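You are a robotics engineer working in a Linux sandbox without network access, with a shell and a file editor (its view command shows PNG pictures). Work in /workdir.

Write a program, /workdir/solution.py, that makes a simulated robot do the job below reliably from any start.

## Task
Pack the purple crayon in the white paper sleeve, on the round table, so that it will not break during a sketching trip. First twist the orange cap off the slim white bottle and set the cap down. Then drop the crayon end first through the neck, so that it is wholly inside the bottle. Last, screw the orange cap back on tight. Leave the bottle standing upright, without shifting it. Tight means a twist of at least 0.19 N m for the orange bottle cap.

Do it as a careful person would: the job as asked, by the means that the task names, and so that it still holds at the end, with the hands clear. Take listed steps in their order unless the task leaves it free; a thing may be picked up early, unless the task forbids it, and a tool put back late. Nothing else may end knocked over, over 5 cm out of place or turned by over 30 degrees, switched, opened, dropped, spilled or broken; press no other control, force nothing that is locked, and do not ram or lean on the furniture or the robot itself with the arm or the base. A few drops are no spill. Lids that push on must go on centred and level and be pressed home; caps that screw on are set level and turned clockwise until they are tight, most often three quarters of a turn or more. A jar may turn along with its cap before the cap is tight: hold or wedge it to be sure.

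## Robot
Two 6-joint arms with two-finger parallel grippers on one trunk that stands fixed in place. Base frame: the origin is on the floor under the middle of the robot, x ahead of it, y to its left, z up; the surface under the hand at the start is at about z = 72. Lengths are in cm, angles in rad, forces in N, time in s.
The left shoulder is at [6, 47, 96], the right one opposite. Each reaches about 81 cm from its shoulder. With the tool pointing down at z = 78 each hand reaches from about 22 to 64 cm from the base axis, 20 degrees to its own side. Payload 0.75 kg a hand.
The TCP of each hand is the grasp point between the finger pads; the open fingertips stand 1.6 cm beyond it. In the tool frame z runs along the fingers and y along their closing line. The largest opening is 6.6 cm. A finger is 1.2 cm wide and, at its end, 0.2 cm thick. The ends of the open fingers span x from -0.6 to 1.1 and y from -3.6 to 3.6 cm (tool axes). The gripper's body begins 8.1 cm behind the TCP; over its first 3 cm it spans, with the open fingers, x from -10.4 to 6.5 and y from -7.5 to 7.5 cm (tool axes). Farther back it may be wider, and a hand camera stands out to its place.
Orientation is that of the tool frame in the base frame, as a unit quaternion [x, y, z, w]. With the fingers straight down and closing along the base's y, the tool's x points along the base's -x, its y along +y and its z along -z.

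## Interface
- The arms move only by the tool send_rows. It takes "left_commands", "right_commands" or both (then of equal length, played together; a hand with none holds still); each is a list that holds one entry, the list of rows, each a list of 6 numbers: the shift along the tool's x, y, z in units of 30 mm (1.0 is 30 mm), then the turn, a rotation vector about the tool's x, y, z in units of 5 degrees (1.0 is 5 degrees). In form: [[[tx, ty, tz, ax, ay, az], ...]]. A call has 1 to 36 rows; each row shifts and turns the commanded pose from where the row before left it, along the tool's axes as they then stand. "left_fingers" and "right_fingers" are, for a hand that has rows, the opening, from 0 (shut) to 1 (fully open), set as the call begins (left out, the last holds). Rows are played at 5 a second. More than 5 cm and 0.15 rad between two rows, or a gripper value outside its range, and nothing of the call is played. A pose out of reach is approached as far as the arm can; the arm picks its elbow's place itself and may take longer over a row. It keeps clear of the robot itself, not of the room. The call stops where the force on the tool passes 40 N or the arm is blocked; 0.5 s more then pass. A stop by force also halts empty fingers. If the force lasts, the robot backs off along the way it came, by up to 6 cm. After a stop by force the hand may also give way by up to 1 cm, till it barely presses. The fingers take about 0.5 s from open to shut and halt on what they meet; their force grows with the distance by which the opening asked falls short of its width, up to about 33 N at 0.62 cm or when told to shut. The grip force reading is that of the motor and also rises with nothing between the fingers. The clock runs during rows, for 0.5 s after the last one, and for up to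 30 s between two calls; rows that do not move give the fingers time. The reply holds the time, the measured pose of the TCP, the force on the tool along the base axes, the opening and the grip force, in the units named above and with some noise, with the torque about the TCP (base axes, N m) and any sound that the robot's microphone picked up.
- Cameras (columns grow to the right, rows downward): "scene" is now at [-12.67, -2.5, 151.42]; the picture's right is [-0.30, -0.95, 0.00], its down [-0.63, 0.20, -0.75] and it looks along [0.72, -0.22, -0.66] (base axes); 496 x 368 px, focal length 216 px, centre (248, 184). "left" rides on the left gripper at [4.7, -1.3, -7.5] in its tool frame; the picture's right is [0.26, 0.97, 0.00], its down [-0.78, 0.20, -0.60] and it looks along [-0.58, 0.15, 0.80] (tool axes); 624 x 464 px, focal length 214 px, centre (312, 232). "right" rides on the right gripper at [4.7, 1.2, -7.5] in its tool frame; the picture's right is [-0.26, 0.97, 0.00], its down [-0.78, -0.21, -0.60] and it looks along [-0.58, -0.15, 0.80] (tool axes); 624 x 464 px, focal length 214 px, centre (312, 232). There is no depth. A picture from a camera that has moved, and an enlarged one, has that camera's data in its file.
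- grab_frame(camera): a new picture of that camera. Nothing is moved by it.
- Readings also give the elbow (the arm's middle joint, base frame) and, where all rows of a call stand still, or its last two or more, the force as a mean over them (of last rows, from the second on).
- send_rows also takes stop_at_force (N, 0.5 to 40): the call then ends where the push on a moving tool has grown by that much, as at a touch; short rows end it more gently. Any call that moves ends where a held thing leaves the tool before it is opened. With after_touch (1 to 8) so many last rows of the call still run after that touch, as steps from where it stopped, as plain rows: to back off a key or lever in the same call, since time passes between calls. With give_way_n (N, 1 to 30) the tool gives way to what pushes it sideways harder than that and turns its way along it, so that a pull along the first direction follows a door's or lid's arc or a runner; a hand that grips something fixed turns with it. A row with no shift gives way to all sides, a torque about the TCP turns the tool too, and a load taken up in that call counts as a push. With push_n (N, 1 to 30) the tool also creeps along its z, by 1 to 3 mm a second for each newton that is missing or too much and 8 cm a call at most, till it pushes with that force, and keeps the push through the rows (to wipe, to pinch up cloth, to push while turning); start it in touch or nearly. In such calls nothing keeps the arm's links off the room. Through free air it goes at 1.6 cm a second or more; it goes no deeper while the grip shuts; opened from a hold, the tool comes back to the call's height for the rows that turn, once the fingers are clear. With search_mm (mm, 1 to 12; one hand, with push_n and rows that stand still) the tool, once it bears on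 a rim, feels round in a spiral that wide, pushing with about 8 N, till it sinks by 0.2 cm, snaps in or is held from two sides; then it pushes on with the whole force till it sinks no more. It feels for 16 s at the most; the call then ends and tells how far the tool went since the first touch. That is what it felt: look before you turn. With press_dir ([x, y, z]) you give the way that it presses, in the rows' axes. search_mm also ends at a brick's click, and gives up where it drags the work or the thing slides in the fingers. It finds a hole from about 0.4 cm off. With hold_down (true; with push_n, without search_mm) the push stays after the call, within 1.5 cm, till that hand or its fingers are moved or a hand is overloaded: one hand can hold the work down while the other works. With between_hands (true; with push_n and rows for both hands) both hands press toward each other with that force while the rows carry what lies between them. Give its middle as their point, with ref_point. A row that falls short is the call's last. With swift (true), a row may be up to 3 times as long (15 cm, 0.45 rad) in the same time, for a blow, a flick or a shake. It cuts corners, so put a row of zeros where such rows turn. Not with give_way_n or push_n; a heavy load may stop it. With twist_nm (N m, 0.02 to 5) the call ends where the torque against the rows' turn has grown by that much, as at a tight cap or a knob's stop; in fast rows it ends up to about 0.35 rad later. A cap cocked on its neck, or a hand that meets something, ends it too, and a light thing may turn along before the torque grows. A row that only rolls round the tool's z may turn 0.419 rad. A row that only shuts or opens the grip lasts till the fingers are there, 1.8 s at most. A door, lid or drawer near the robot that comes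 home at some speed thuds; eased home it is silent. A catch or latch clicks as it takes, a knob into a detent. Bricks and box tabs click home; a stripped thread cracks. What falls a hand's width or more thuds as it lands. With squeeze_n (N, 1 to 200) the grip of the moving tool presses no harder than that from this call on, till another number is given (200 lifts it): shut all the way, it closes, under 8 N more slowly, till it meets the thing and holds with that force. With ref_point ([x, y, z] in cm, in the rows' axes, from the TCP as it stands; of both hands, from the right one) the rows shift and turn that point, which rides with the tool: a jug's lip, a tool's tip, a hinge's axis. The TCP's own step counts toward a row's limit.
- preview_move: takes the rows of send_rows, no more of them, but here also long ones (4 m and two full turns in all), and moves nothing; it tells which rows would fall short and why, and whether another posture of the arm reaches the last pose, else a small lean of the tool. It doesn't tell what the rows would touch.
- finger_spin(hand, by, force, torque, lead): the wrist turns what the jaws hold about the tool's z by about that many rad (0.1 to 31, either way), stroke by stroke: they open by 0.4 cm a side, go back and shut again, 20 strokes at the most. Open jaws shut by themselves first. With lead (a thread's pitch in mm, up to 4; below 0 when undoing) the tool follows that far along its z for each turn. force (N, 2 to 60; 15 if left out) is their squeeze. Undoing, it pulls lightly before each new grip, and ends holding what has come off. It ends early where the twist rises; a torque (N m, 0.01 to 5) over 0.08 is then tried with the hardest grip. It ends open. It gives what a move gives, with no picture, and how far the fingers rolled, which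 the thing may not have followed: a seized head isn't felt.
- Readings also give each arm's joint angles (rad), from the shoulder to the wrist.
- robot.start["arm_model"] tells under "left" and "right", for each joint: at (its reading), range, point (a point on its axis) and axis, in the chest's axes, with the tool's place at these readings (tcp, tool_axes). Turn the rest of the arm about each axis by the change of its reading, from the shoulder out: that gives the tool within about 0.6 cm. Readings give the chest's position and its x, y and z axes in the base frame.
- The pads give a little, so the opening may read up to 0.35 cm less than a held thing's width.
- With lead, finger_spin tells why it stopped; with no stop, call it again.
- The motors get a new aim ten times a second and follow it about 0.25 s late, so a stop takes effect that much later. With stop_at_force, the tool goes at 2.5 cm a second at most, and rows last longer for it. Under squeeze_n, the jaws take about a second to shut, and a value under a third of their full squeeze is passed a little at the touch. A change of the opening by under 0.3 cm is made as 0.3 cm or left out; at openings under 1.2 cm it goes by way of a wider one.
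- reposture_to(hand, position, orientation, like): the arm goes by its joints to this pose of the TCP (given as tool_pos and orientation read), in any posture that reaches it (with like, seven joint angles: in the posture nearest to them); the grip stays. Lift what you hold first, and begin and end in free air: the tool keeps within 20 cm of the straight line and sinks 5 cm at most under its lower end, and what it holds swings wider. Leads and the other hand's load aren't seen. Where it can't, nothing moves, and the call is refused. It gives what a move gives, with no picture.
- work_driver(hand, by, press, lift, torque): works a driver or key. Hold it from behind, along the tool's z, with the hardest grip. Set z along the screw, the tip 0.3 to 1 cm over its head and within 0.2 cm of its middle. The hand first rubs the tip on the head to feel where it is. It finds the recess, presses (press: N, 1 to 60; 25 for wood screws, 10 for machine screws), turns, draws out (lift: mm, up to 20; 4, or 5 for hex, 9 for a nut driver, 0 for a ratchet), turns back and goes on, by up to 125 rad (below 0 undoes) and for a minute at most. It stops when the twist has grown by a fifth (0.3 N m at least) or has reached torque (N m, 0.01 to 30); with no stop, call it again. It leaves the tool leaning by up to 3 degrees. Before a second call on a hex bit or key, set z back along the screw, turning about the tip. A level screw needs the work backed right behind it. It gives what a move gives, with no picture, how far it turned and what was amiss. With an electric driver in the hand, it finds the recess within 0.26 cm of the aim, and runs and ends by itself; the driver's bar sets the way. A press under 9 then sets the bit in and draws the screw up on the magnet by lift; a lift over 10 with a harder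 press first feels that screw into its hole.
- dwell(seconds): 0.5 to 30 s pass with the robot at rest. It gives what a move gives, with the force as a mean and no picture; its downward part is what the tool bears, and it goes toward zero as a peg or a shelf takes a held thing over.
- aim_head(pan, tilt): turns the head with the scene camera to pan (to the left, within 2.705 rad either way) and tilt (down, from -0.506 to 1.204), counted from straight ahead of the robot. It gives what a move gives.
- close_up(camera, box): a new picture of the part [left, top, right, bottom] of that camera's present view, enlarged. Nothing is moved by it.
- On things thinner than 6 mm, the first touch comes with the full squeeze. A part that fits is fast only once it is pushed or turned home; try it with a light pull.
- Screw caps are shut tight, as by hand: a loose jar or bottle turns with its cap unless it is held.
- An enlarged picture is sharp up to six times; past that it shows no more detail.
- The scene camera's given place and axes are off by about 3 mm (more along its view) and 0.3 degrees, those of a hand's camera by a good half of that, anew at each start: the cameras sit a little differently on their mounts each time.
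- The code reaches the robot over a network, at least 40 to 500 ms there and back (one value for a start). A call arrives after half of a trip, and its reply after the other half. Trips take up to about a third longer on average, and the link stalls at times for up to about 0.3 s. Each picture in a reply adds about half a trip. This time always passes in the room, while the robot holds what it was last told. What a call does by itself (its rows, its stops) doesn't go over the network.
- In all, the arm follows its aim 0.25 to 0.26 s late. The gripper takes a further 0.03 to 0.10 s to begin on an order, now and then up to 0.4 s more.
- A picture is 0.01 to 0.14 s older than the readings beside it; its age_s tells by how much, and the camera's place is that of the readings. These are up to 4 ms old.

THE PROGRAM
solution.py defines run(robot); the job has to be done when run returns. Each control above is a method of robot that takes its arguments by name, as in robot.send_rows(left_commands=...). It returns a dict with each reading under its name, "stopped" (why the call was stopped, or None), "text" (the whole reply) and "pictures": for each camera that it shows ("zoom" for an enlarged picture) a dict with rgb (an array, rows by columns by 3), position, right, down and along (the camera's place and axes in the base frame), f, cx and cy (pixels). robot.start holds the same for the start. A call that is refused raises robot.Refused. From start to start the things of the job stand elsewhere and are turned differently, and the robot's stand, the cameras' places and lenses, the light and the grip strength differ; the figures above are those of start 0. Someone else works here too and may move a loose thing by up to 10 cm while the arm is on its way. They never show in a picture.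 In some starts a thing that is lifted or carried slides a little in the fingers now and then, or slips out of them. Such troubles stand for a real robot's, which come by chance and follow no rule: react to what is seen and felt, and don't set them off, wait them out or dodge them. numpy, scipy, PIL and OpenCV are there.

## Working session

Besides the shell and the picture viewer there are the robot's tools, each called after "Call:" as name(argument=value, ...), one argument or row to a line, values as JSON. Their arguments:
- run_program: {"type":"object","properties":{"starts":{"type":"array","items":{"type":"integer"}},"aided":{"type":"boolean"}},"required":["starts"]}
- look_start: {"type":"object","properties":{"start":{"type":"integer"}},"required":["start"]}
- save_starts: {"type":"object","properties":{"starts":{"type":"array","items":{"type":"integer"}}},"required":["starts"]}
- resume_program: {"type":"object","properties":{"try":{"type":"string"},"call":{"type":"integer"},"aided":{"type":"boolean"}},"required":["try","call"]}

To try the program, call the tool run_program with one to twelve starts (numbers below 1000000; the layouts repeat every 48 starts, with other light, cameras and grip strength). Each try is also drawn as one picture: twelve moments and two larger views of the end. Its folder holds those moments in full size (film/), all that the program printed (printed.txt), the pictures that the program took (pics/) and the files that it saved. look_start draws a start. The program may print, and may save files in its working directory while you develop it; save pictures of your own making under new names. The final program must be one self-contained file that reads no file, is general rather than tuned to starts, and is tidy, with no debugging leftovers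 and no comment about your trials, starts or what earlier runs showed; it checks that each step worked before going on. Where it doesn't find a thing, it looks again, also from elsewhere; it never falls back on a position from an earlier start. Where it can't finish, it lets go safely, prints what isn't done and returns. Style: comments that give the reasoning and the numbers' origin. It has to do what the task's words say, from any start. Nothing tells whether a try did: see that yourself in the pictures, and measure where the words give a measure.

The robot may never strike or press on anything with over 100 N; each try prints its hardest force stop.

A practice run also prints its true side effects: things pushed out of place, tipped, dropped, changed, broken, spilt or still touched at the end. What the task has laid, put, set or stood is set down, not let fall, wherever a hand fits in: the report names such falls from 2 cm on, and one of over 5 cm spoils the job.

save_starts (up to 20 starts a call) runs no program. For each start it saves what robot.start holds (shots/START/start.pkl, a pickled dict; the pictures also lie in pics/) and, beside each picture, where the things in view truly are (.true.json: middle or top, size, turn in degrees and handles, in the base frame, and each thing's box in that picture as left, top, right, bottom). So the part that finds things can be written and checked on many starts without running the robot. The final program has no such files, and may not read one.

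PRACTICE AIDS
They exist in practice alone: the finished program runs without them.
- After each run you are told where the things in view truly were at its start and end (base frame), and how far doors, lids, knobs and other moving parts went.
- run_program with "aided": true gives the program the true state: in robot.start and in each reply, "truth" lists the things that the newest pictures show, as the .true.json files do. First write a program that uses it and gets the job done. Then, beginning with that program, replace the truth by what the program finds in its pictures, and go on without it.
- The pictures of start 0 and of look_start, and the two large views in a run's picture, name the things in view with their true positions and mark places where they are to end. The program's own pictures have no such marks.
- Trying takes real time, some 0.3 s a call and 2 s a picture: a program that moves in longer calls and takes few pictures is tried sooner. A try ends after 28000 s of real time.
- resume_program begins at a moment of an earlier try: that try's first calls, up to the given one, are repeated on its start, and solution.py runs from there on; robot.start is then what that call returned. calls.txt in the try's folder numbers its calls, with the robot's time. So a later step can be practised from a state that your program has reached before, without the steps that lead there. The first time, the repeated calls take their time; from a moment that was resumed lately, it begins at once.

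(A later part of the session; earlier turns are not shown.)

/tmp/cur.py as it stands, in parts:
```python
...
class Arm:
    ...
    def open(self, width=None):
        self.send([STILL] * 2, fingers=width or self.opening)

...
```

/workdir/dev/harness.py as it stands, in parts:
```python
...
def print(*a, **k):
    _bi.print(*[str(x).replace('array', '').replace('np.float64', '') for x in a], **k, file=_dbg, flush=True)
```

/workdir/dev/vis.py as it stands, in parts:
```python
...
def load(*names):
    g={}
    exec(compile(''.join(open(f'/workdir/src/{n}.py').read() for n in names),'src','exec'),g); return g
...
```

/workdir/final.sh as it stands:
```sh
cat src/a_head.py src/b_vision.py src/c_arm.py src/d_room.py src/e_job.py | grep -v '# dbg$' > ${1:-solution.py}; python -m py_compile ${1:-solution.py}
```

Call:
run_program(
  starts=[27,2,21,5,44,12],
  aided=true,
)

```text
start 27: the program ran to its end; ended at 347 s after 274 calls; force stops 0; side effects: none; picture: runs/104_start27/film.png
truly, at the start (base frame, cm): empty varnish bottle middle [49.4, -19.2, 79.5], turned -1.0 degrees; crayon middle [52.5, 5.3, 72.4], turned -77.0 degrees; orange bottle cap middle [49.4, -19.2, 86.6], turned -1.0 degrees; white bottle cap middle [30.0, -40.0, 73.1], turned -135.0 degrees; narrow white paintbrush middle [62.2, 11.1, 79.2], turned -157.0 degrees; black round paintbrush middle [67.0, 8.5, 84.4], turned -153.0 degrees
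truly, at the end (base frame, cm): empty varnish bottle middle [48.8, -19.1, 79.5], turned -6.0 degrees; crayon middle [48.8, -19.2, 76.9], turned -14.0 degrees; white bottle cap middle [30.0, -40.0, 73.1], turned -135.0 degrees; orange bottle cap middle [48.8, -19.1, 86.6], turned 95.0 degrees; water tub middle [39.8, -59.0, 78.2], turned -153.0 degrees; paint tube middle [54.6, -48.5, 72.7], turned 130.0 degrees
truly, parts that move: charcoal box tray slides from 0 (shut) to 82 (open) mm: 0 at the start, 0 to 0 on the way, 0 at the end

start 2: the program ran to its end; ended at 382 s after 278 calls; force stops 0; side effects: none; picture: runs/104_start2/film.png
truly, at the start (base frame, cm): empty varnish bottle middle [41.4, -22.6, 79.5], turned 176.0 degrees; crayon middle [36.6, 10.5, 72.4], turned 81.0 degrees; orange bottle cap middle [41.4, -22.6, 86.6], turned 176.0 degrees; white bottle cap middle [30.0, -40.0, 73.1], turned -135.0 degrees; water tub middle [39.8, -59.0, 78.2], turned -153.0 degrees; narrow white paintbrush middle [62.2, 11.1, 79.2], turned -157.0 degrees; paint tube middle [54.6, -48.5, 72.7], turned 130.0 degrees; black round paintbrush middle [67.0, 8.5, 84.4], turned -153.0 degrees
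truly, at the end (base frame, cm): empty varnish bottle middle [41.6, -22.5, 79.5], turned 175.0 degrees; crayon middle [41.3, -22.8, 77.0], turned -139.0 degrees; orange bottle cap middle [41.6, -22.5, 86.6], turned -84.0 degrees; white bottle cap middle [30.0, -40.0, 73.1], turned -135.0 degrees; water tub middle [39.8, -59.0, 78.2], turned -153.0 degrees; paint tube middle [54.6, -48.5, 72.7], turned 130.0 degrees
truly, parts that move: charcoal box tray slides from 0 (shut) to 82 (open) mm: 0 at the start, 0 to 0 on the way, 0 at the end

start 21: the program ran to its end; ended at 392 s after 285 calls; force stops 0; side effects: none; picture: runs/104_start21/film.png
truly, at the start (base frame, cm): empty varnish bottle middle [47.9, -16.8, 79.5], turned 144.0 degrees; crayon middle [56.6, -4.6, 72.4], turned -154.0 degrees; orange bottle cap middle [47.9, -16.8, 86.6], turned 144.0 degrees; white bottle cap middle [30.0, -40.0, 73.1], turned -135.0 degrees; narrow white paintbrush middle [62.2, 11.1, 79.2], turned -157.0 degrees
truly, at the end (base frame, cm): empty varnish bottle middle [48.0, -16.6, 79.5], turned 144.0 degrees; crayon middle [47.7, -16.4, 77.0], turned 71.0 degrees; white bottle cap middle [30.0, -40.0, 73.1], turned -135.0 degrees; orange bottle cap middle [48.0, -16.6, 86.6], turned -97.0 degrees; water tub middle [39.7, -59.0, 78.2], turned -153.0 degrees
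truly, parts that move: charcoal box tray slides from 0 (shut) to 82 (open) mm: 0 at the start, 0 to 0 on the way, 0 at the end

start 5: the program ran to its end; ended at 302 s after 236 calls; force stops 0; side effects: none; picture: runs/104_start5/film.png
truly, at the start (base frame, cm): empty varnish bottle middle [36.3, -7.4, 79.5], turned 33.0 degrees; crayon middle [49.4, 8.6, 72.4], turned -103.0 degrees; orange bottle cap middle [36.3, -7.4, 86.6], turned 33.0 degrees; white bottle cap middle [30.0, -40.0, 73.1], turned -135.0 degrees; narrow white paintbrush middle [62.2, 11.1, 79.2], turned -157.0 degrees; wide orange flat paintbrush middle [65.4, 18.1, 83.9], turned -107.0 degrees
truly, at the end (base frame, cm): empty varnish bottle middle [36.3, -7.3, 79.5], turned 26.0 degrees; crayon middle [36.2, -7.0, 77.0], turned -63.0 degrees; white bottle cap middle [30.0, -40.0, 73.1], turned -135.0 degrees; water tub middle [39.7, -59.0, 78.2], turned -153.0 degrees; orange bottle cap middle [36.3, -7.3, 86.6], turned 132.0 degrees; paint tube middle [54.6, -48.5, 72.7], turned 130.0 degrees

start 44: the program ran to its end; ended at 328 s after 264 calls; force stops 0; side effects: none; picture: runs/104_start44/film.png
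truly, at the start (base frame, cm): empty varnish bottle middle [29.8, -16.5, 79.5], turned -123.0 degrees; crayon middle [54.1, -0.1, 72.4], turned 140.0 degrees; orange bottle cap middle [29.8, -16.5, 86.6], turned -123.0 degrees; white bottle cap middle [30.0, -40.0, 73.1], turned -135.0 degrees; water tub middle [39.8, -59.0, 78.2], turned -153.0 degrees; narrow white paintbrush middle [62.2, 11.1, 79.2], turned -157.0 degrees; paint tube middle [54.6, -48.5, 72.7], turned 130.0 degrees; tube cap middle [58.2, -45.5, 73.1], turned 130.0 degrees; black round paintbrush middle [67.0, 8.5, 84.4], turned -153.0 degrees
truly, at the end (base frame, cm): empty varnish bottle middle [30.0, -16.4, 79.5], turned -117.0 degrees; crayon middle [30.1, -16.3, 76.9], turned 110.0 degrees; orange bottle cap middle [30.0, -16.4, 86.6], turned -22.0 degrees; white bottle cap middle [30.0, -40.0, 73.1], turned -135.0 degrees; water tub middle [39.8, -59.0, 78.2], turned -153.0 degrees
truly, parts that move: charcoal box tray slides from 0 (shut) to 82 (open) mm: 0 at the start, 0 to 0 on the way, 0 at the end

start 12: the program ran to its end; ended at 321 s after 226 calls; force stops 0; side effects: none; picture: runs/104_start12/film.png
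truly, at the start (base frame, cm): empty varnish bottle middle [37.6, -6.2, 79.5], turned -153.0 degrees; crayon middle [51.1, -4.6, 72.4], turned -75.0 degrees; orange bottle cap middle [37.6, -6.2, 86.6], turned -153.0 degrees; white bottle cap middle [30.0, -40.0, 73.1], turned -135.0 degrees
truly, at the end (base frame, cm): empty varnish bottle middle [37.8, -5.9, 79.5], turned -154.0 degrees; crayon middle [38.0, -6.0, 77.0], turned 115.0 degrees; white bottle cap middle [30.0, -40.0, 73.1], turned -135.0 degrees; water tub middle [39.7, -59.0, 78.2], turned -153.0 degrees; orange bottle cap middle [37.8, -5.9, 86.6], turned -65.0 degrees
```

```bash
cd /workdir && for d in runs/104_*; do echo == $d; grep -E "^draw in|^grasp|^(uncap|pack|recap|put_back|clear):|Done|Not done|CRASH|stopped" $d/dbg.txt | cut -c1-150; done
```

```text
== runs/104_start12
draw in left 1.0 36 10 5.0 [-7.52  2.73  0.  ]
grasp left 1.475 30 1 2.7979708161691175
Done.
== runs/104_start2
draw in right 0.75 36 0 5.0 [ 2.06 -7.73  0.  ]
uncap: the crayon is not where it was
draw in left 1.0833333333333333 36 0 4.581788838999842 [-4.65 -6.51  0.  ]
grasp left 1.0583333333333333 22 -1 15.252160033696896
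Done.
== runs/104_start21
draw in right 3.3333333333333335 36 -30 5.0 [-7.71  2.13  0.  ]
  #34 send_rows stopped in row 5 (right hand): the held thing left the tool; the commanded pose is now the measured one ['stopped in row 5 (right hand
uncap: the right arm was stopped: stopped in row 5 (right hand): the held thing left the tool; the commanded pose is now the measured one
draw in right 1.5 -36 -10 5.0 [-7.63  2.41  0.  ]
grasp right 2.058333333333333 22 -1 2.9019553552601955
Done.
== runs/104_start27
draw in right 6.6125 -45 -40 5.0 [-7.35 -3.16  0.  ]
grasp left 2.6431077925585664 14 1 11.804255221431879
Done.
== runs/104_start44
draw in left 1.25 -36 0 3.556165659038991 [-7.99  0.34  0.  ]
grasp left 0.4583333333333333 22 -1 14.146985299204804
pack: the crayon is not where it was
grasp right 0.125 22 1 8.250099777023955
Done.
== runs/104_start5
draw in left 3.7337970638234714 36 30 2.800573061321641 [-5.97 -5.33  0.  ]
grasp left 0.725 22 1 8.674795543168889
Done.
```

```bash
cd /workdir && cat dev/check.py && python dev/check.py 104
```

```text
import sys, glob, json, os, cv2, numpy as np
cols=[]
for d in sorted(glob.glob(f'/workdir/runs/{sys.argv[1]}*')):
    js=sorted(glob.glob(d+'/pics/*_zoom.json'),key=lambda p:int(os.path.basename(p).split('_')[0]))
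    info=[(p,json.load(open(p))) for p in js]
    down=[p for p,j in info if j['along'][2]<-0.8 and 100<j['position'][2]<106 and j['f']>1200]
    last=js[-1]
    ims=[]
    for p,frac in ((down[-1] if down else last,0.75),(last,1.0)):
        im=cv2.imread(p[:-5]+'.png'); h,w=im.shape[:2]; s=int(h*frac)
        im=im[(h-s)//2:(h+s)//2,(w-s)//2:(w+s)//2]
        im=cv2.resize(im,(210,210),interpolation=cv2.INTER_AREA)
        if frac<1: im=np.uint8(255*(im/255.)**0.6)
        ims.append(im)
    c=np.vstack(ims); cv2.putText(c,d.split('start')[-1],(4,20),0,0.7,(0,0,255),2); cols.append(c)
cv2.imwrite('/workdir/m.png',np.hstack(cols))
```

View /workdir/m.png

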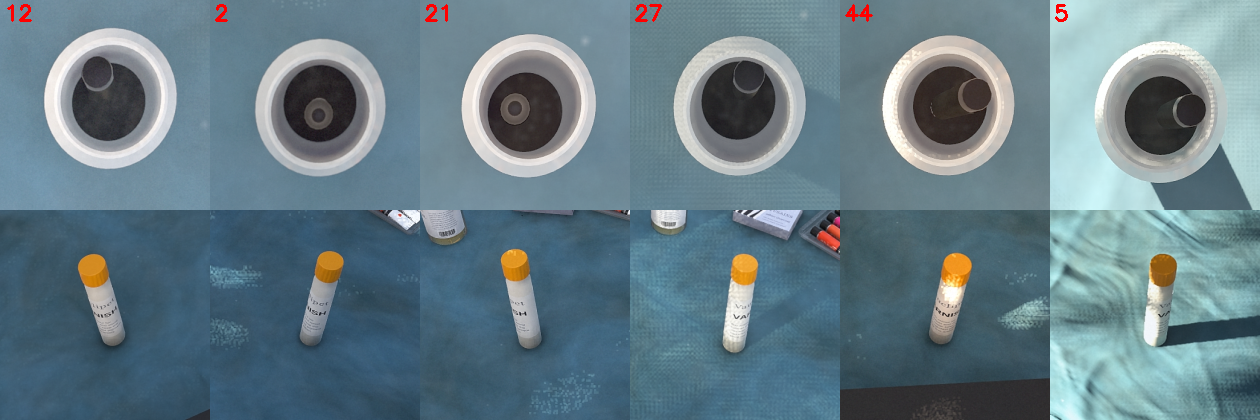

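```bash
cd /workdir && python - <<'E'
import pickle,numpy as np
log=pickle.load(open('runs/104_start21/log.pkl','rb'))
for i in range(30,37):
    n,_,k,r=log[i]; print(i,n,{a:(b if 'commands' not in a else len(b[0])) for a,b in k.items()},r.get('right_grip_width'),r.get('right_grip_force'),r.get('time_s'),r.get('stopped'))
E
sed -n 1,60p runs/104_start21/dbg.txt | grep -A14 "^draw in" | cut -c1-200 | head -16
```

```text
30 send_rows {'right_commands': 5} 3.59 0.2 34.2 None
31 send_rows {'right_commands': 7} 3.59 0.2 36.3 None
32 send_rows {'right_commands': 6, 'squeeze_n': 10, 'right_fingers': 0.0} 0.86 11.9 39.8 None
33 grab_frame {'camera': 'scene'} None None None None
34 send_rows {'right_commands': 12} 0.0 11.9 42.2 stopped in row 5 (right hand): the held thing left the tool; the commanded pose is now the measured one
35 send_rows {'right_commands': 2, 'right_fingers': 0.538590990663523} 3.59 0.0 43.5 None
36 send_rows {'right_commands': 8} 3.59 0.1 45.8 None
draw in right 3.3333333333333335 36 -30 5.0 [-7.71  2.13  0.  ]
  travel right [ 0.6   0.33  1.45  0.    1.25 -0.03] stops 2 1.6 [4. 4. 4. 4.]
  sight right (([-0.41,  0.14, -0.03]), ([ 1.8, -1.3]), ([1., 1.])) [ 0.8 -0.2  0.3 -2.  -0.9 -0.9] [0.03 0.03 0.01]
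  travel right [ 0.89  0.29  1.55 -0.35  1.26  0.66] stops 2 1.6 [4. 4. 4. 4.]
  sight right (([0.13, 0.03, 0.02]), ([-0. ,  0.3]), ([1., 1.])) [ 0.8 -0.3  0.5 -1.9 -1.1 -0.4] [ 0.06 -0.01 -0.03]
  travel right [0.42 0.31 1.62 0.43 1.08 1.1 ] stops 2 1.1 [4.  3.9 4.  4. ]
  sight right (([0.25, 0.18, 0.12]), ([-0.1, -0.2]), ([1., 1.])) [ 1.  -0.4  0.9 -2.  -1.3 -0.1] [-0.03 -0.11 -0.1 ]
  travel right [ 0.79  0.38  1.49 -0.34  1.13 -1.13] stops 2 1.1 [4.  3.8 4.  4. ]
  sight right (([ 0.04, -0.14,  0.01]), ([0.1, 0.1]), ([1., 1.])) [ 1.1 -0.4  0.9 -2.  -1.3 -0.2] [-0.06 -0.14 -0.11]
  travel right [ 0.28  0.34  1.48  0.42  1.29 -0.68] stops 2 1.2 [4. 4. 4. 4.]
  sight right (([-0.02, -0.  , -0.01]), ([-0. , -0.3]), ([1., 1.])) [ 1.1 -0.4  1.  -2.  -1.4 -0.1] [-0.07 -0.13 -0.14]
  travel right [ 0.56 -0.05  2.27  0.13  0.31 -0.12] stops 2 1.6 [4. 4. 4. 4.]
  sight right (([-0.3 , -0.19, -0.07]), ([-0.4, -0.2]), ([1.  , 0.98])) [ 1.1 -0.4  0.8 -2.  -1.2 -0.1] [-0.1  -0.13 -0.09]
  travel right [ 0.44 -0.52  2.11  0.04  1.56  0.  ] stops 2 1.6 [4. 4. 4. 4.]
    locate 2 (([ 47.6, -16.8,  72. ]), ([1., 1.]))
--
```

```bash
cd /workdir && sh final.sh && awk 'length>120' solution.py; grep -nE "dbg|truth|open\(['\"]|pickle" solution.py; python -m pyflakes solution.py 2>&1 | head; wc -l solution.py; md5sum solution.py; cp solution.py old/solution_final3.py; rm -rf old/src_final3; cp -r src old/src_final3; sed -n '/def grasps/,/def upright/p' solution.py
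```

```text
python3.13: No module named pyflakes
1686 solution.py
631855a70c3eb20ab83ee5a1108dc55f  solution.py
    def grasps(self, tilts=(30, 22, 14, 6), leans=(0, 5, -5, 10, -10), offsets=(1.5, 0.5, 2.5), skews=(0,), slim=False):
        """The ways in which a hand can take the crayon, the best first.

        Best is a grip 1.5 cm behind the middle, with the fingers tilted by some 24 degrees toward the
        end that goes first: with the crayon upright, the hand then slopes down to it, clear of the bottle.
        """
        found, middle = [], crayon_middle(self.crayon)
        for arm, end, tilt, lean, offset, skew in product(self.arms, (1, -1), tilts, leans, offsets, skews):
            along = -np.sign(tilt) * end * offset
            if CRAYON_LENGTH / 2 + along > POINT[1, 0]:   # the taper would slip from the fingers
                continue
            lead, a = about_z(np.radians(skew)) @ (end * self.crayon.axis), np.radians(tilt)
            roll = turn(lead * np.radians(lean))
            axes = roll @ frame(lead * np.sin(a) - UP * np.cos(a), lead)
            corner = (-0.6 if tilt > 0 else 1.1, 0, TIP)   # the lower one of the fingers' ends; it touches the table
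            place = middle + along * self.crayon.axis - CRAYON_RADIUS * roll[:, 2] - axes @ corner
            low = arm.nearest(place, axes, WRIST_DOWN, 0.1)
            high = None if low is None else arm.nearest(place + 8 * UP, axes, low, 0.07)
            # on the way down the wrist must be neither straight nor flip, and the elbow not be stretched
            if (high is None or min(abs(low[4]), abs(high[4])) <= 0.3 or np.abs(high - low).max() >= 0.9
                    or arm.chain.slack(place - UP, axes) <= 0.7):
                continue
            points = arm.hull(place, axes, narrow(skew) if slim else OPEN)
            gap = self.scene.gap(points)
            body = points[(place - points) @ axes[:, 2] > 7]
            # the map's cells are 1 cm apart, and it knows of no overhang
            if gap > 1.5 and body[:, 2].min() > TABLE + 1.7:
                cost = (abs(abs(tilt) - 24) / 16 + abs(offset - 1.5) / 2 + abs(lean) / 5 + (skew / 20) ** 2
                        + (end < 0) / 3 + (tilt < 0) / 2 + 1.5 * max(3.5 - gap, 0) ** 2
                        + 0.6 * self.tried.count((arm, end)))
                found.append(Grasp(cost, arm, place, axes, points, gap, tilt, end, skew))
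        return sorted(found, key=lambda grasp: grasp.cost)

    def drags(self):
        """The ways to slide the crayon 8 cm inward. Any grip will do, also one too flat or askew to pack it with.

        The closing fingers swing a crayon that lies askew into their line, hard enough to lever away
        what it meets. So neither that swing nor the drag may take any part of it toward a thing near by.
        """
        found, inward = [], 8 * unit((OPEN_SPOT - crayon_middle(self.crayon)) * [1, 1, 0])
        body = np.linspace(*crayon_ends(*self.crayon[:2]), 10)
        needed = np.minimum(self.scene.gaps(body) - 0.2, 1.5)
        skews = (0, 10, -10, 20, -20, 30, -30, 40, -40, 55, -55)
        for grasp in self.grasps((36, -36, -45), (0, 8, -8, 16, -16, 24, -24), (1.5, 3.1, 3.9), skews, slim=True):
            pivot = grasp.place + TIP * grasp.axes[:, 2]
            swung = pivot + (body - pivot) @ about_z(np.radians(grasp.skew)).T
            for veer in (0, 0.8, -0.8):
                way = about_z(veer) @ inward
                place, hull = grasp.place + way, np.vstack([grasp.hull, swung]) + way
                if (all(np.all(self.scene.gaps(swung + share * way) > needed) for share in (0, 0.2, 0.5))
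                        and self.scene.gap(hull - 0.7 * way) > 1.5 and self.scene.gap(hull) > 2.2
                        and (self.cap is None or norm(place - self.cap) > 11)
                        and all(grasp.arm.postures(place + height * UP, grasp.axes, 0.07) for height in (-1, 5))):
                    found.append(grasp._replace(hull=np.vstack([grasp.hull, hull - way / 2, hull]), drag=way))
        return found

    def choices(self):
        """The grasps with room round them; where the crayon lies too far out or too near something, the drags."""
        grasps = self.grasps()
        grasps = [grasp for grasp in grasps if grasp.gap > 2] or self.drags() or grasps
        if not grasps:
            raise Trouble("no hand can get at the crayon")
        return grasps

    def grip_crayon(self, grasp):
        """Come down on the crayon, with two looks on the way, and take it; give its pose and the leading end."""
        arm, crayon, place, axes, end = grasp.arm, self.crayon, grasp.place, grasp.axes, grasp.end
        self.tried.append((arm, end))
        back = 8 * UP if grasp.tilt > 0 else 4 * UP - 5 * axes[:, 2]
        self.go(arm, place + back, axes, arm.nearest(place, axes, WRIST_DOWN, 0.1))   # the wrist as it will be below
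        for height in (3.0, 1.0):
            view, middle = arm.look(crayon_ends(crayon.base, crayon.axis), 0.15), crayon_middle(crayon)
            seen = locate(view, CRAYON, middle, 6, 0.4, arm.hides)
            # an earlier look may have taken one end for the other, which shifts the middle by a good cm
            flip, near = (-1, 3) if seen and seen.axis @ crayon.axis < 0 else (1, 2)
            if (not seen or norm(crayon_middle(seen) - middle) > near
                    or degrees_between(flip * seen.axis, crayon.axis) > 8):
                raise Trouble("the crayon is not where it was")
            spin = bend(crayon.axis, flip * seen.axis)
            crayon, end = seen, flip * end
            place, axes = crayon_middle(seen) + spin @ (place - middle), spin @ axes
            if height == 1.0:
                arm.open(narrow(grasp.skew))   # so both fingertips reach the table though the hand leans
            arm.settle(place + height * UP, axes, 0.3)
        arm.lower(place, axes)
        if abs(axes[2, 1]) > 0.2:   # leaning so far, it stands on one finger, and the other would pass over the crayon
            arm.open(narrow(grasp.skew) - 1)
            arm.lower(arm.pose[0] - 0.4 * UP, axes)
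        arm.grip(10, 2 * CRAYON_RADIUS, 0.25 + np.tan(np.radians(abs(grasp.skew))))   # gently: it is wax
        return crayon, end

    def draw_in(self, grasp):
        """Slide the crayon into the open."""
        arm = grasp.arm
        self.calibrate(arm)
        arm.opening = narrow(grasp.skew)   # till the hand is parked again, as something may stand close by
        arm.open()
        self.grip_crayon(grasp)
        arm.line(arm.pose[0] + grasp.drag + 0.2 * UP, step=1.0, free=False)
        self.park(arm)

    def upright(self, arm, grasp, yaw, goal):
```

Call:
run_program(
  starts=[260,261,262,263,264,265,266,267,268,269],
)

```text
start 260: the program ran to its end; ended at 328 s after 246 calls; force stops 0; side effects: none; picture: runs/105_start260/film.png
truly, at the start (base frame, cm): empty varnish bottle middle [55.9, -9.8, 79.5], turned 86.0 degrees; crayon middle [36.1, -5.4, 72.4], turned -148.0 degrees; orange bottle cap middle [55.9, -9.8, 86.6], turned 86.0 degrees; white bottle cap middle [33.5, -43.6, 73.1], turned -135.0 degrees
truly, at the end (base frame, cm): empty varnish bottle middle [56.1, -9.7, 79.5], turned 78.0 degrees; crayon middle [55.8, -9.8, 77.0], turned 38.0 degrees; white bottle cap middle [33.5, -43.6, 73.1], turned -135.0 degrees; water tub middle [43.3, -62.5, 78.2], turned -153.0 degrees
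Done.

start 261: the program ran to its end; ended at 332 s after 243 calls; force stops 0; side effects: none; picture: runs/105_start261/film.png
truly, at the start (base frame, cm): empty varnish bottle middle [47.9, -16.8, 79.5], turned 144.0 degrees; crayon middle [56.6, -4.6, 72.4], turned -154.0 degrees; orange bottle cap middle [47.9, -16.8, 86.6], turned 144.0 degrees; white bottle cap middle [30.0, -40.0, 73.1], turned -135.0 degrees; narrow white paintbrush middle [62.2, 11.1, 79.2], turned -157.0 degrees; black round paintbrush middle [67.0, 8.5, 84.4], turned -153.0 degrees; capped round paintbrush middle [68.4, 10.0, 85.7], turned -147.0 degrees
truly, at the end (base frame, cm): empty varnish bottle middle [48.1, -16.5, 79.5], turned 155.0 degrees; crayon middle [48.2, -16.4, 77.0], turned 60.0 degrees; white bottle cap middle [30.0, -40.0, 73.1], turned -135.0 degrees; orange bottle cap middle [48.1, -16.5, 86.6], turned -104.0 degrees; water tub middle [39.7, -59.0, 78.2], turned -153.0 degrees
truly, parts that move: charcoal box tray slides from 0 (shut) to 82 (open) mm: 0 at the start, 0 to 0 on the way, 0 at the end
Done.

start 262: the program ran to its end; ended at 359 s after 245 calls; force stops 0; side effects: none; picture: runs/105_start262/film.png
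truly, at the start (base frame, cm): empty varnish bottle middle [33.7, -10.5, 79.5], turned -160.0 degrees; crayon middle [43.7, -0.8, 72.4], turned 30.0 degrees; orange bottle cap middle [33.7, -10.5, 86.6], turned -160.0 degrees; white bottle cap middle [30.0, -40.0, 73.1], turned -135.0 degrees; narrow white paintbrush middle [62.2, 11.1, 79.2], turned -157.0 degrees; water tub middle [39.7, -59.0, 78.2], turned -153.0 degrees
truly, at the end (base frame, cm): empty varnish bottle middle [33.7, -10.2, 79.5], turned -145.0 degrees; crayon middle [34.1, -10.3, 77.0], turned 164.0 degrees; white bottle cap middle [30.0, -40.0, 73.1], turned -135.0 degrees; orange bottle cap middle [33.7, -10.2, 86.6], turned -47.0 degrees; water tub middle [39.7, -59.0, 78.2], turned -153.0 degrees; paint tube middle [54.6, -48.5, 72.7], turned 130.0 degrees
truly, parts that move: charcoal box tray slides from 0 (shut) to 82 (open) mm: 0 at the start, 0 to 0 on the way, 0 at the end
Done.

start 263: the program ran to its end; ended at 313 s after 225 calls; force stops 0; side effects: none; picture: runs/105_start263/film.png
truly, at the start (base frame, cm): empty varnish bottle middle [56.6, -12.5, 79.5], turned 24.0 degrees; crayon middle [38.1, 7.1, 72.4], turned -179.0 degrees; orange bottle cap middle [56.6, -12.5, 86.6], turned 24.0 degrees
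truly, at the end (base frame, cm): empty varnish bottle middle [56.9, -12.6, 79.5], turned 20.0 degrees; crayon middle [56.9, -12.7, 77.0], turned 71.0 degrees; white bottle cap middle [30.0, -40.0, 73.1], turned -135.0 degrees; water tub middle [39.7, -59.0, 78.2], turned -153.0 degrees; orange bottle cap middle [56.9, -12.6, 86.6], turned 120.0 degrees
truly, parts that move: charcoal box tray slides from 0 (shut) to 82 (open) mm: 0 at the start, 0 to 0 on the way, 0 at the end
Done.

start 264: the program ran to its end; ended at 406 s after 232 calls; force stops 0; side effects: none; picture: runs/105_start264/film.png
truly, at the start (base frame, cm): empty varnish bottle middle [43.7, -20.8, 79.5], turned 170.0 degrees; crayon middle [42.6, 10.4, 72.4], turned 154.0 degrees; orange bottle cap middle [43.7, -20.8, 86.6], turned 170.0 degrees; white bottle cap middle [30.0, -40.0, 73.1], turned -135.0 degrees; narrow white paintbrush middle [62.2, 11.1, 79.2], turned -157.0 degrees; black round paintbrush middle [67.0, 8.5, 84.4], turned -153.0 degrees; wide orange flat paintbrush middle [65.4, 18.1, 83.9], turned -107.0 degrees; capped round paintbrush middle [68.4, 10.0, 85.7], turned -147.0 degrees; wide white paintbrush middle [65.2, 11.2, 79.3], turned -138.0 degrees
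truly, at the end (base frame, cm): empty varnish bottle middle [43.8, -20.6, 79.5], turned 159.0 degrees; crayon middle [43.3, -20.4, 77.0], turned 143.0 degrees; white bottle cap middle [30.0, -40.0, 73.1], turned -135.0 degrees; orange bottle cap middle [43.8, -20.6, 86.6], turned -97.0 degrees; water tub middle [39.7, -59.0, 78.2], turned -153.0 degrees; paint tube middle [54.6, -48.5, 72.7], turned 130.0 degrees
truly, parts that move: charcoal box tray slides from 0 (shut) to 82 (open) mm: 0 at the start, 0 to 0 on the way, 0 at the end
Done.

start 265: the program ran to its end; ended at 341 s after 242 calls; force stops 0; side effects: none; picture: runs/105_start265/film.png
truly, at the start (base frame, cm): empty varnish bottle middle [40.7, -22.3, 79.5], turned 52.0 degrees; crayon middle [44.1, -4.0, 72.4], turned 51.0 degrees; orange bottle cap middle [40.7, -22.3, 86.6], turned 52.0 degrees; white bottle cap middle [26.4, -43.6, 73.1], turned -135.0 degrees; narrow white paintbrush middle [58.6, 7.6, 79.2], turned -157.0 degrees; water tub middle [36.2, -62.5, 78.2], turned -153.0 degrees; black round paintbrush middle [63.5, 4.9, 84.4], turned -153.0 degrees; capped round paintbrush middle [64.9, 6.4, 85.7], turned -147.0 degrees; tube cap middle [54.7, -49.0, 73.1], turned 130.0 degrees; fine round paintbrush middle [63.8, 6.0, 83.2], turned -130.0 degrees; wide white paintbrush middle [61.6, 7.6, 79.3], turned -138.0 degrees; paint tube middle [51.1, -52.1, 72.7], turned 130.0 degrees; wide orange flat paintbrush middle [61.9, 14.6, 83.9], turned -107.0 degrees; brown round paintbrush middle [64.2, 6.4, 82.8], turned -130.0 degrees; dark flat paintbrush middle [63.4, 13.2, 83.5], turned -115.0 degrees; tube cap middle [56.2, -50.8, 73.1], turned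 130.0 degrees
truly, at the end (base frame, cm): empty varnish bottle middle [40.8, -22.3, 79.5], turned 52.0 degrees; crayon middle [40.7, -22.1, 77.0], turned -47.0 degrees; orange bottle cap middle [40.8, -22.3, 86.6], turned 165.0 degrees; white bottle cap middle [26.4, -43.6, 73.1], turned -135.0 degrees; water tub middle [36.2, -62.5, 78.2], turned -153.0 degrees; paint tube middle [51.1, -52.1, 72.7], turned 130.0 degrees; tube cap middle [54.7, -49.0, 73.1], turned 130.0 degrees; paint tube middle [52.6, -53.8, 72.7], turned 130.0 degrees
truly, parts that move: charcoal box tray slides from 0 (shut) to 82 (open) mm: 0 at the start, 0 to 0 on the way, 0 at the end
Done.

start 266: the program ran to its end; ended at 332 s after 250 calls; force stops 0; side effects: none; picture: runs/105_start266/film.png
truly, at the start (base frame, cm): empty varnish bottle middle [50.2, -17.0, 79.5], turned 134.0 degrees; crayon middle [36.4, -11.0, 72.4], turned 130.0 degrees; orange bottle cap middle [50.2, -17.0, 86.6], turned 134.0 degrees; white bottle cap middle [30.0, -47.1, 73.1], turned -135.0 degrees; narrow white paintbrush middle [62.2, 4.0, 79.2], turned -157.0 degrees; paint tube middle [54.6, -55.6, 72.7], turned 130.0 degrees; paint tube middle [65.2, -46.0, 72.7], turned 131.0 degrees; linseed oil bottle middle [72.8, -19.9, 79.1], turned -170.0 degrees; tube cap middle [68.8, -42.9, 73.1], turned 131.0 degrees; paint tube middle [56.2, -57.4, 72.7], turned 130.0 degrees; wide orange flat paintbrush middle [65.4, 11.1, 83.9], turned -107.0 degrees; paint tube middle [66.6, -47.9, 72.7], turned 131.0 degrees; water tub middle [39.7, -66.0, 78.2], turned -153.0 degrees; black round paintbrush middle [67.0, 1.4, 84.4], turned -153.0 degrees; capped round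 paintbrush middle [68.4, 2.9, 85.7], turned -147.0 degrees; wide white paintbrush middle [65.2, 4.1, 79.3], turned -138.0 degrees
truly, at the end (base frame, cm): empty varnish bottle middle [50.3, -16.8, 79.5], turned 127.0 degrees; crayon middle [50.2, -16.5, 77.0], turned 50.0 degrees; white bottle cap middle [30.0, -47.1, 73.1], turned -135.0 degrees; orange bottle cap middle [50.3, -16.8, 86.6], turned -128.0 degrees; water tub middle [39.7, -66.0, 78.2], turned -153.0 degrees
truly, parts that move: charcoal box tray slides from 0 (shut) to 82 (open) mm: 0 at the start, 0 to 0 on the way, 0 at the end
pack: the crayon is not where it was
Done.

start 267: the program ran to its end; ended at 330 s after 247 calls; force stops 0; side effects: none; picture: runs/105_start267/film.png
truly, at the start (base frame, cm): empty varnish bottle middle [49.4, -19.2, 79.5], turned -1.0 degrees; crayon middle [52.5, 5.3, 72.4], turned -77.0 degrees; orange bottle cap middle [49.4, -19.2, 86.6], turned -1.0 degrees; narrow white paintbrush middle [62.2, 11.1, 79.2], turned -157.0 degrees; black round paintbrush middle [67.0, 8.5, 84.4], turned -153.0 degrees
truly, at the end (base frame, cm): empty varnish bottle middle [49.4, -19.1, 79.5], turned -2.0 degrees; crayon middle [49.3, -19.1, 77.0], turned 6.0 degrees; white bottle cap middle [30.0, -40.0, 73.1], turned -135.0 degrees; orange bottle cap middle [49.4, -19.1, 86.6], turned 109.0 degrees; water tub middle [39.8, -59.0, 78.2], turned -153.0 degrees
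truly, parts that move: charcoal box tray slides from 0 (shut) to 82 (open) mm: 0 at the start, 0 to 0 on the way, 0 at the end
uncap: the crayon is not where it was
Done.

start 268: the program ran to its end; ended at 268 s after 187 calls; force stops 0; side effects: none; picture: runs/105_start268/film.png
truly, at the start (base frame, cm): empty varnish bottle middle [34.9, -19.3, 79.5], turned -38.0 degrees; crayon middle [31.8, -5.0, 72.4], turned 64.0 degrees; orange bottle cap middle [34.9, -19.3, 86.6], turned -38.0 degrees; white bottle cap middle [30.0, -40.0, 73.1], turned -135.0 degrees; water tub middle [39.8, -59.0, 78.2], turned -153.0 degrees; narrow white paintbrush middle [62.2, 11.1, 79.2], turned -157.0 degrees; black round paintbrush middle [67.0, 8.5, 84.4], turned -153.0 degrees; capped round paintbrush middle [68.4, 10.0, 85.7], turned -147.0 degrees
truly, at the end (base frame, cm): empty varnish bottle middle [35.1, -19.6, 79.5], turned -43.0 degrees; crayon middle [35.1, -19.6, 77.0], turned -27.0 degrees; orange bottle cap middle [35.1, -19.6, 86.6], turned 53.0 degrees; white bottle cap middle [30.0, -40.0, 73.1], turned -135.0 degrees; water tub middle [39.8, -59.0, 78.2], turned -153.0 degrees
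Done.

start 269: the program ran to its end; ended at 261 s after 191 calls; force stops 0; side effects: none; picture: runs/105_start269/film.png
truly, at the start (base frame, cm): empty varnish bottle middle [34.2, -18.0, 79.5], turned 67.0 degrees; crayon middle [28.9, -3.2, 72.4], turned 75.0 degrees; orange bottle cap middle [34.2, -18.0, 86.6], turned 67.0 degrees; wide orange flat paintbrush middle [61.9, 14.6, 83.9], turned -107.0 degrees; white bottle cap middle [26.4, -43.6, 73.1], turned -135.0 degrees
truly, at the end (base frame, cm): empty varnish bottle middle [34.6, -17.9, 79.5], turned 67.0 degrees; orange bottle cap middle [34.6, -17.9, 86.6], turned 170.0 degrees; white bottle cap middle [26.4, -43.6, 73.1], turned -135.0 degrees; water tub middle [36.2, -62.5, 78.2], turned -153.0 degrees; paint tube middle [51.1, -52.1, 72.7], turned 130.0 degrees
truly, parts that move: charcoal box tray slides from 0 (shut) to 82 (open) mm: 0 at the start, 0 to 0 on the way, 0 at the end
Done.
```

```bash
cd /workdir && python dev/check.py 105
```

```text
(no output)
```

View /workdir/m.png

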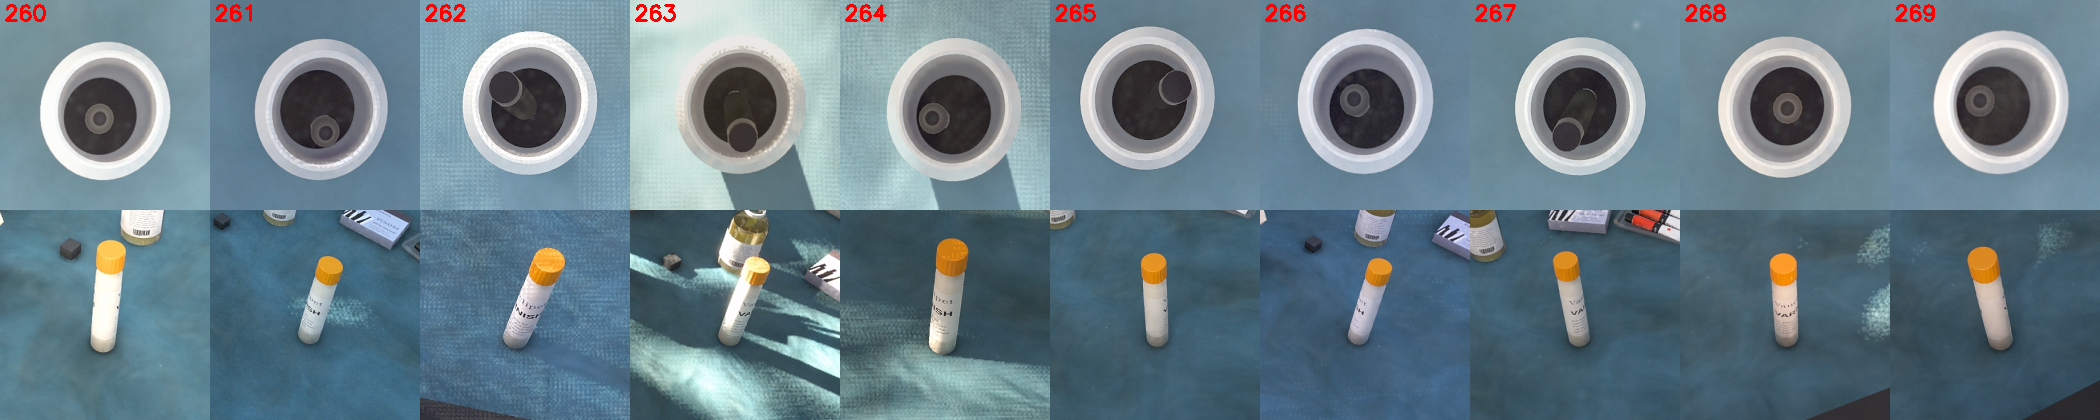

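Call:
run_program(
  starts=[270,271,272,273,274,275,276,277,278,279],
)

```text
start 270: the program ran to its end; ended at 323 s after 238 calls; force stops 0; side effects: none; picture: runs/106_start270/film.png
truly, at the start (base frame, cm): empty varnish bottle middle [61.1, -18.5, 79.5], turned 114.0 degrees; crayon middle [42.9, 10.1, 72.4], turned -142.0 degrees; orange bottle cap middle [61.1, -18.5, 86.6], turned 114.0 degrees; white bottle cap middle [33.5, -43.6, 73.1], turned -135.0 degrees
truly, at the end (base frame, cm): empty varnish bottle middle [61.3, -18.5, 79.5], turned 118.0 degrees; crayon middle [61.1, -18.5, 77.0], turned 52.0 degrees; white bottle cap middle [33.5, -43.6, 73.1], turned -135.0 degrees; water tub middle [43.3, -62.5, 78.2], turned -153.0 degrees
truly, parts that move: charcoal box tray slides from 0 (shut) to 82 (open) mm: 0 at the start, 0 to 0 on the way, 0 at the end
Done.

start 271: the program ran to its end; ended at 387 s after 231 calls; force stops 0; side effects: none; picture: runs/106_start271/film.png
truly, at the start (base frame, cm): empty varnish bottle middle [52.4, -3.6, 79.5], turned -50.0 degrees; crayon middle [30.6, 8.4, 72.4], turned 43.0 degrees; orange bottle cap middle [52.4, -3.6, 86.6], turned -50.0 degrees; wide orange flat paintbrush middle [65.4, 18.1, 83.9], turned -107.0 degrees; narrow white paintbrush middle [62.2, 11.1, 79.2], turned -157.0 degrees; dark flat paintbrush middle [66.9, 16.8, 83.5], turned -115.0 degrees; capped round paintbrush middle [68.4, 10.0, 85.7], turned -147.0 degrees; black round paintbrush middle [67.0, 8.5, 84.4], turned -153.0 degrees; small dark flat paintbrush middle [66.5, 16.0, 81.7], turned -114.0 degrees
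truly, at the end (base frame, cm): empty varnish bottle middle [52.5, -3.5, 79.5], turned -49.0 degrees; crayon middle [52.8, -3.8, 77.0], turned -101.0 degrees; white bottle cap middle [30.0, -40.0, 73.1], turned -135.0 degrees; water tub middle [39.7, -59.0, 78.2], turned -153.0 degrees; paint tube middle [54.6, -48.5, 72.7], turned 130.0 degrees
Done.

start 272: the program ran to its end; ended at 281 s after 195 calls; force stops 0; side effects: none; picture: runs/106_start272/film.png
truly, at the start (base frame, cm): empty varnish bottle middle [44.1, -3.5, 79.5], turned 144.0 degrees; crayon middle [37.6, -6.8, 72.4], turned -48.0 degrees; orange bottle cap middle [44.1, -3.5, 86.6], turned 144.0 degrees; white bottle cap middle [30.0, -40.0, 73.1], turned -135.0 degrees
truly, at the end (base frame, cm): empty varnish bottle middle [43.9, -3.4, 79.5], turned 151.0 degrees; crayon middle [43.8, -3.7, 77.0], turned 69.0 degrees; white bottle cap middle [30.0, -40.0, 73.1], turned -135.0 degrees; water tub middle [39.8, -59.0, 78.2], turned -153.0 degrees; orange bottle cap middle [43.9, -3.4, 86.6], turned -134.0 degrees; paint tube middle [54.6, -48.5, 72.7], turned 130.0 degrees
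Done.

start 273: the program ran to its end; ended at 457 s after 256 calls; force stops 0; side effects: none; picture: runs/106_start273/film.png
truly, at the start (base frame, cm): empty varnish bottle middle [50.4, -1.1, 79.5], turned -101.0 degrees; crayon middle [40.5, 9.3, 72.4], turned -130.0 degrees; orange bottle cap middle [50.4, -1.1, 86.6], turned -101.0 degrees; narrow white paintbrush middle [62.2, 11.1, 79.2], turned -157.0 degrees; wide orange flat paintbrush middle [65.4, 18.1, 83.9], turned -107.0 degrees; dark flat paintbrush middle [66.9, 16.8, 83.5], turned -115.0 degrees; black round paintbrush middle [67.0, 8.5, 84.4], turned -153.0 degrees; capped round paintbrush middle [68.4, 10.0, 85.7], turned -147.0 degrees; wide white paintbrush middle [65.2, 11.2, 79.3], turned -138.0 degrees; white bottle cap middle [30.0, -40.0, 73.1], turned -135.0 degrees; small dark flat paintbrush middle [66.5, 16.0, 81.7], turned -114.0 degrees; fine round paintbrush middle [67.3, 9.6, 83.2], turned -130.0 degrees; medium flat paintbrush middle [67.2, 14.9, 82.1], turned -99.0 degrees; orange round paintbrush middle [68.5, 12.0, 84.0], turned -142.0 degrees; red brush pot middle [63.2, 12.6, 77.0], turned -135.0 degrees
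truly, at the end (base frame, cm): empty varnish bottle middle [50.6, -0.9, 79.5], turned -126.0 degrees; crayon middle [50.7, -0.8, 76.9], turned 34.0 degrees; white bottle cap middle [30.0, -40.0, 73.1], turned -135.0 degrees; water tub middle [39.7, -59.0, 78.2], turned -153.0 degrees; paint tube middle [54.6, -48.5, 72.7], turned 130.0 degrees
Done.

start 274: the program ran to its end; ended at 561 s after 552 calls; force stops 0; side effects: varnish bottle tipped; varnish bottle was pushed out of place; picture: runs/106_start274/film.png
truly, at the start (base frame, cm): empty varnish bottle middle [34.6, -18.0, 79.5], turned 61.0 degrees; crayon middle [32.3, -0.5, 72.4], turned 51.0 degrees; orange bottle cap middle [34.6, -18.0, 86.6], turned 61.0 degrees; narrow white paintbrush middle [62.2, 4.0, 79.2], turned -157.0 degrees; white bottle cap middle [30.0, -47.1, 73.1], turned -135.0 degrees; wide orange flat paintbrush middle [65.4, 11.1, 83.9], turned -107.0 degrees; black round paintbrush middle [67.0, 1.4, 84.4], turned -153.0 degrees; capped round paintbrush middle [68.4, 2.9, 85.7], turned -147.0 degrees; wide white paintbrush middle [65.2, 4.1, 79.3], turned -138.0 degrees; fine round paintbrush middle [67.3, 2.5, 83.2], turned -130.0 degrees; dark flat paintbrush middle [66.9, 9.7, 83.5], turned -115.0 degrees; brown round paintbrush middle [67.7, 2.9, 82.8], turned -130.0 degrees; small dark flat paintbrush middle [66.5, 8.9, 81.7], turned -114.0 degrees
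truly, at the end (base frame, cm): empty varnish bottle middle [26.8, -22.9, 73.5], turned 121.0 degrees; crayon middle [28.5, -21.9, 72.7], turned -148.0 degrees; white bottle cap middle [30.0, -47.1, 73.1], turned -135.0 degrees; orange bottle cap middle [20.7, -26.6, 73.5], turned 121.0 degrees; water tub middle [39.7, -66.0, 78.2], turned -153.0 degrees
recap: the bottle is not to be seen
recap: the bottle is not to be seen
recap: the bottle is not to be seen
recap: the bottle is not to be seen
recap: the bottle is not to be seen
put_back: the bottle is not to be seen
put_back: the bottle is not to be seen
put_back: the bottle is not to be seen
put_back: the bottle is not to be seen
put_back: the bottle is not to be seen
Not done: screw the cap on tight; leave the bottle standing in its place

start 275: the program ran to its end; ended at 441 s after 319 calls; force stops 0; side effects: none; picture: runs/106_start275/film.png
truly, at the start (base frame, cm): empty varnish bottle middle [54.7, -8.8, 79.5], turned 115.0 degrees; crayon middle [47.6, -0.1, 72.4], turned -110.0 degrees; orange bottle cap middle [54.7, -8.8, 86.6], turned 115.0 degrees; white bottle cap middle [30.0, -40.0, 73.1], turned -135.0 degrees; narrow white paintbrush middle [62.2, 11.1, 79.2], turned -157.0 degrees; black round paintbrush middle [67.0, 8.5, 84.4], turned -153.0 degrees; wide orange flat paintbrush middle [65.4, 18.1, 83.9], turned -107.0 degrees; capped round paintbrush middle [68.4, 10.0, 85.7], turned -147.0 degrees; wide white paintbrush middle [65.2, 11.2, 79.3], turned -138.0 degrees; fine round paintbrush middle [67.3, 9.6, 83.2], turned -130.0 degrees
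truly, at the end (base frame, cm): empty varnish bottle middle [54.9, -8.7, 79.5], turned 106.0 degrees; crayon middle [54.5, -8.7, 77.0], turned 171.0 degrees; white bottle cap middle [30.0, -40.0, 73.1], turned -135.0 degrees; water tub middle [39.7, -59.0, 78.2], turned -153.0 degrees
truly, parts that move: charcoal box tray slides from 0 (shut) to 82 (open) mm: 0 at the start, 0 to 0 on the way, 0 at the end
pack: the crayon is not where it was
pack: the left fingers read 0.0 cm on a thing of 0.84 cm
Done.

start 276: the program ran to its end; ended at 435 s after 249 calls; force stops 0; side effects: none; picture: runs/106_start276/film.png
truly, at the start (base frame, cm): empty varnish bottle middle [49.8, -16.5, 79.5], turned 169.0 degrees; crayon middle [52.4, -6.2, 72.4], turned -169.0 degrees; orange bottle cap middle [49.8, -16.5, 86.6], turned 169.0 degrees; narrow white paintbrush middle [62.2, 11.1, 79.2], turned -157.0 degrees; black round paintbrush middle [67.0, 8.5, 84.4], turned -153.0 degrees
truly, at the end (base frame, cm): empty varnish bottle middle [50.0, -16.5, 79.5], turned 171.0 degrees; crayon middle [49.9, -16.4, 77.0], turned 81.0 degrees; white bottle cap middle [30.0, -40.0, 73.1], turned -135.0 degrees; water tub middle [39.7, -59.0, 78.2], turned -153.0 degrees; orange bottle cap middle [50.0, -16.5, 86.6], turned -86.0 degrees; paint tube middle [54.6, -48.5, 72.7], turned 130.0 degrees
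truly, parts that move: charcoal box tray slides from 0 (shut) to 82 (open) mm: 0 at the start, 0 to 0 on the way, 0 at the end
Done.

start 277: the program ran to its end; ended at 310 s after 191 calls; force stops 0; side effects: none; picture: runs/106_start277/film.png
truly, at the start (base frame, cm): empty varnish bottle middle [31.1, -20.8, 79.5], turned -96.0 degrees; crayon middle [36.1, 11.0, 72.4], turned 46.0 degrees; orange bottle cap middle [31.1, -20.8, 86.6], turned -96.0 degrees; white bottle cap middle [26.4, -43.6, 73.1], turned -135.0 degrees; narrow white paintbrush middle [58.6, 7.6, 79.2], turned -157.0 degrees; tube cap middle [54.7, -49.0, 73.1], turned 130.0 degrees; paint tube middle [51.1, -52.1, 72.7], turned 130.0 degrees; black round paintbrush middle [63.5, 4.9, 84.4], turned -153.0 degrees; water tub middle [36.2, -62.5, 78.2], turned -153.0 degrees; capped round paintbrush middle [64.9, 6.4, 85.7], turned -147.0 degrees; wide orange flat paintbrush middle [61.9, 14.6, 83.9], turned -107.0 degrees; wide white paintbrush middle [61.6, 7.6, 79.3], turned -138.0 degrees; tube cap middle [56.2, -50.8, 73.1], turned 130.0 degrees; fine round paintbrush middle [63.8, 6.0, 83.2], turned -130.0 degrees; paint tube middle [52.6, -53.8, 72.7], turned 130.0 degrees; paint tube middle [61.7, -42.4, 72.7], turned 131.0 degrees
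truly, at the end (base frame, cm): empty varnish bottle middle [31.3, -20.9, 79.5], turned -102.0 degrees; crayon middle [31.6, -20.6, 77.0], turned -117.0 degrees; orange bottle cap middle [31.3, -20.9, 86.6], turned 4.0 degrees; white bottle cap middle [26.4, -43.6, 73.1], turned -135.0 degrees; water tub middle [36.2, -62.5, 78.2], turned -153.0 degrees; paint tube middle [51.1, -52.1, 72.7], turned 130.0 degrees
truly, parts that move: charcoal box tray slides from 0 (shut) to 82 (open) mm: 0 at the start, 0 to 0 on the way, 0 at the end
Done.

start 278: the program ran to its end; ended at 379 s after 238 calls; force stops 0; side effects: none; picture: runs/106_start278/film.png
truly, at the start (base frame, cm): empty varnish bottle middle [59.6, -10.5, 79.5], turned -43.0 degrees; crayon middle [40.5, -10.4, 72.4], turned -153.0 degrees; orange bottle cap middle [59.6, -10.5, 86.6], turned -43.0 degrees; white bottle cap middle [33.5, -43.6, 73.1], turned -135.0 degrees
truly, at the end (base frame, cm): empty varnish bottle middle [59.5, -10.5, 79.5], turned -48.0 degrees; crayon middle [59.4, -10.4, 77.0], turned 166.0 degrees; white bottle cap middle [33.5, -43.6, 73.1], turned -135.0 degrees; water tub middle [43.3, -62.5, 78.2], turned -153.0 degrees
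truly, parts that move: charcoal box tray slides from 0 (shut) to 82 (open) mm: 0 at the start, 0 to 0 on the way, 0 at the end
Done.

start 279: the program ran to its end; ended at 332 s after 247 calls; force stops 0; side effects: none; picture: runs/106_start279/film.png
truly, at the start (base frame, cm): empty varnish bottle middle [41.6, -13.7, 79.5], turned 111.0 degrees; crayon middle [59.3, -3.7, 72.4], turned 18.0 degrees; orange bottle cap middle [41.6, -13.7, 86.6], turned 111.0 degrees; white bottle cap middle [33.5, -43.6, 73.1], turned -135.0 degrees
truly, at the end (base frame, cm): empty varnish bottle middle [41.8, -13.7, 79.5], turned 114.0 degrees; crayon middle [41.8, -13.6, 76.9], turned 109.0 degrees; white bottle cap middle [33.5, -43.6, 73.1], turned -135.0 degrees; orange bottle cap middle [41.8, -13.7, 86.6], turned -142.0 degrees; water tub middle [43.3, -62.5, 78.2], turned -153.0 degrees
Done.
```

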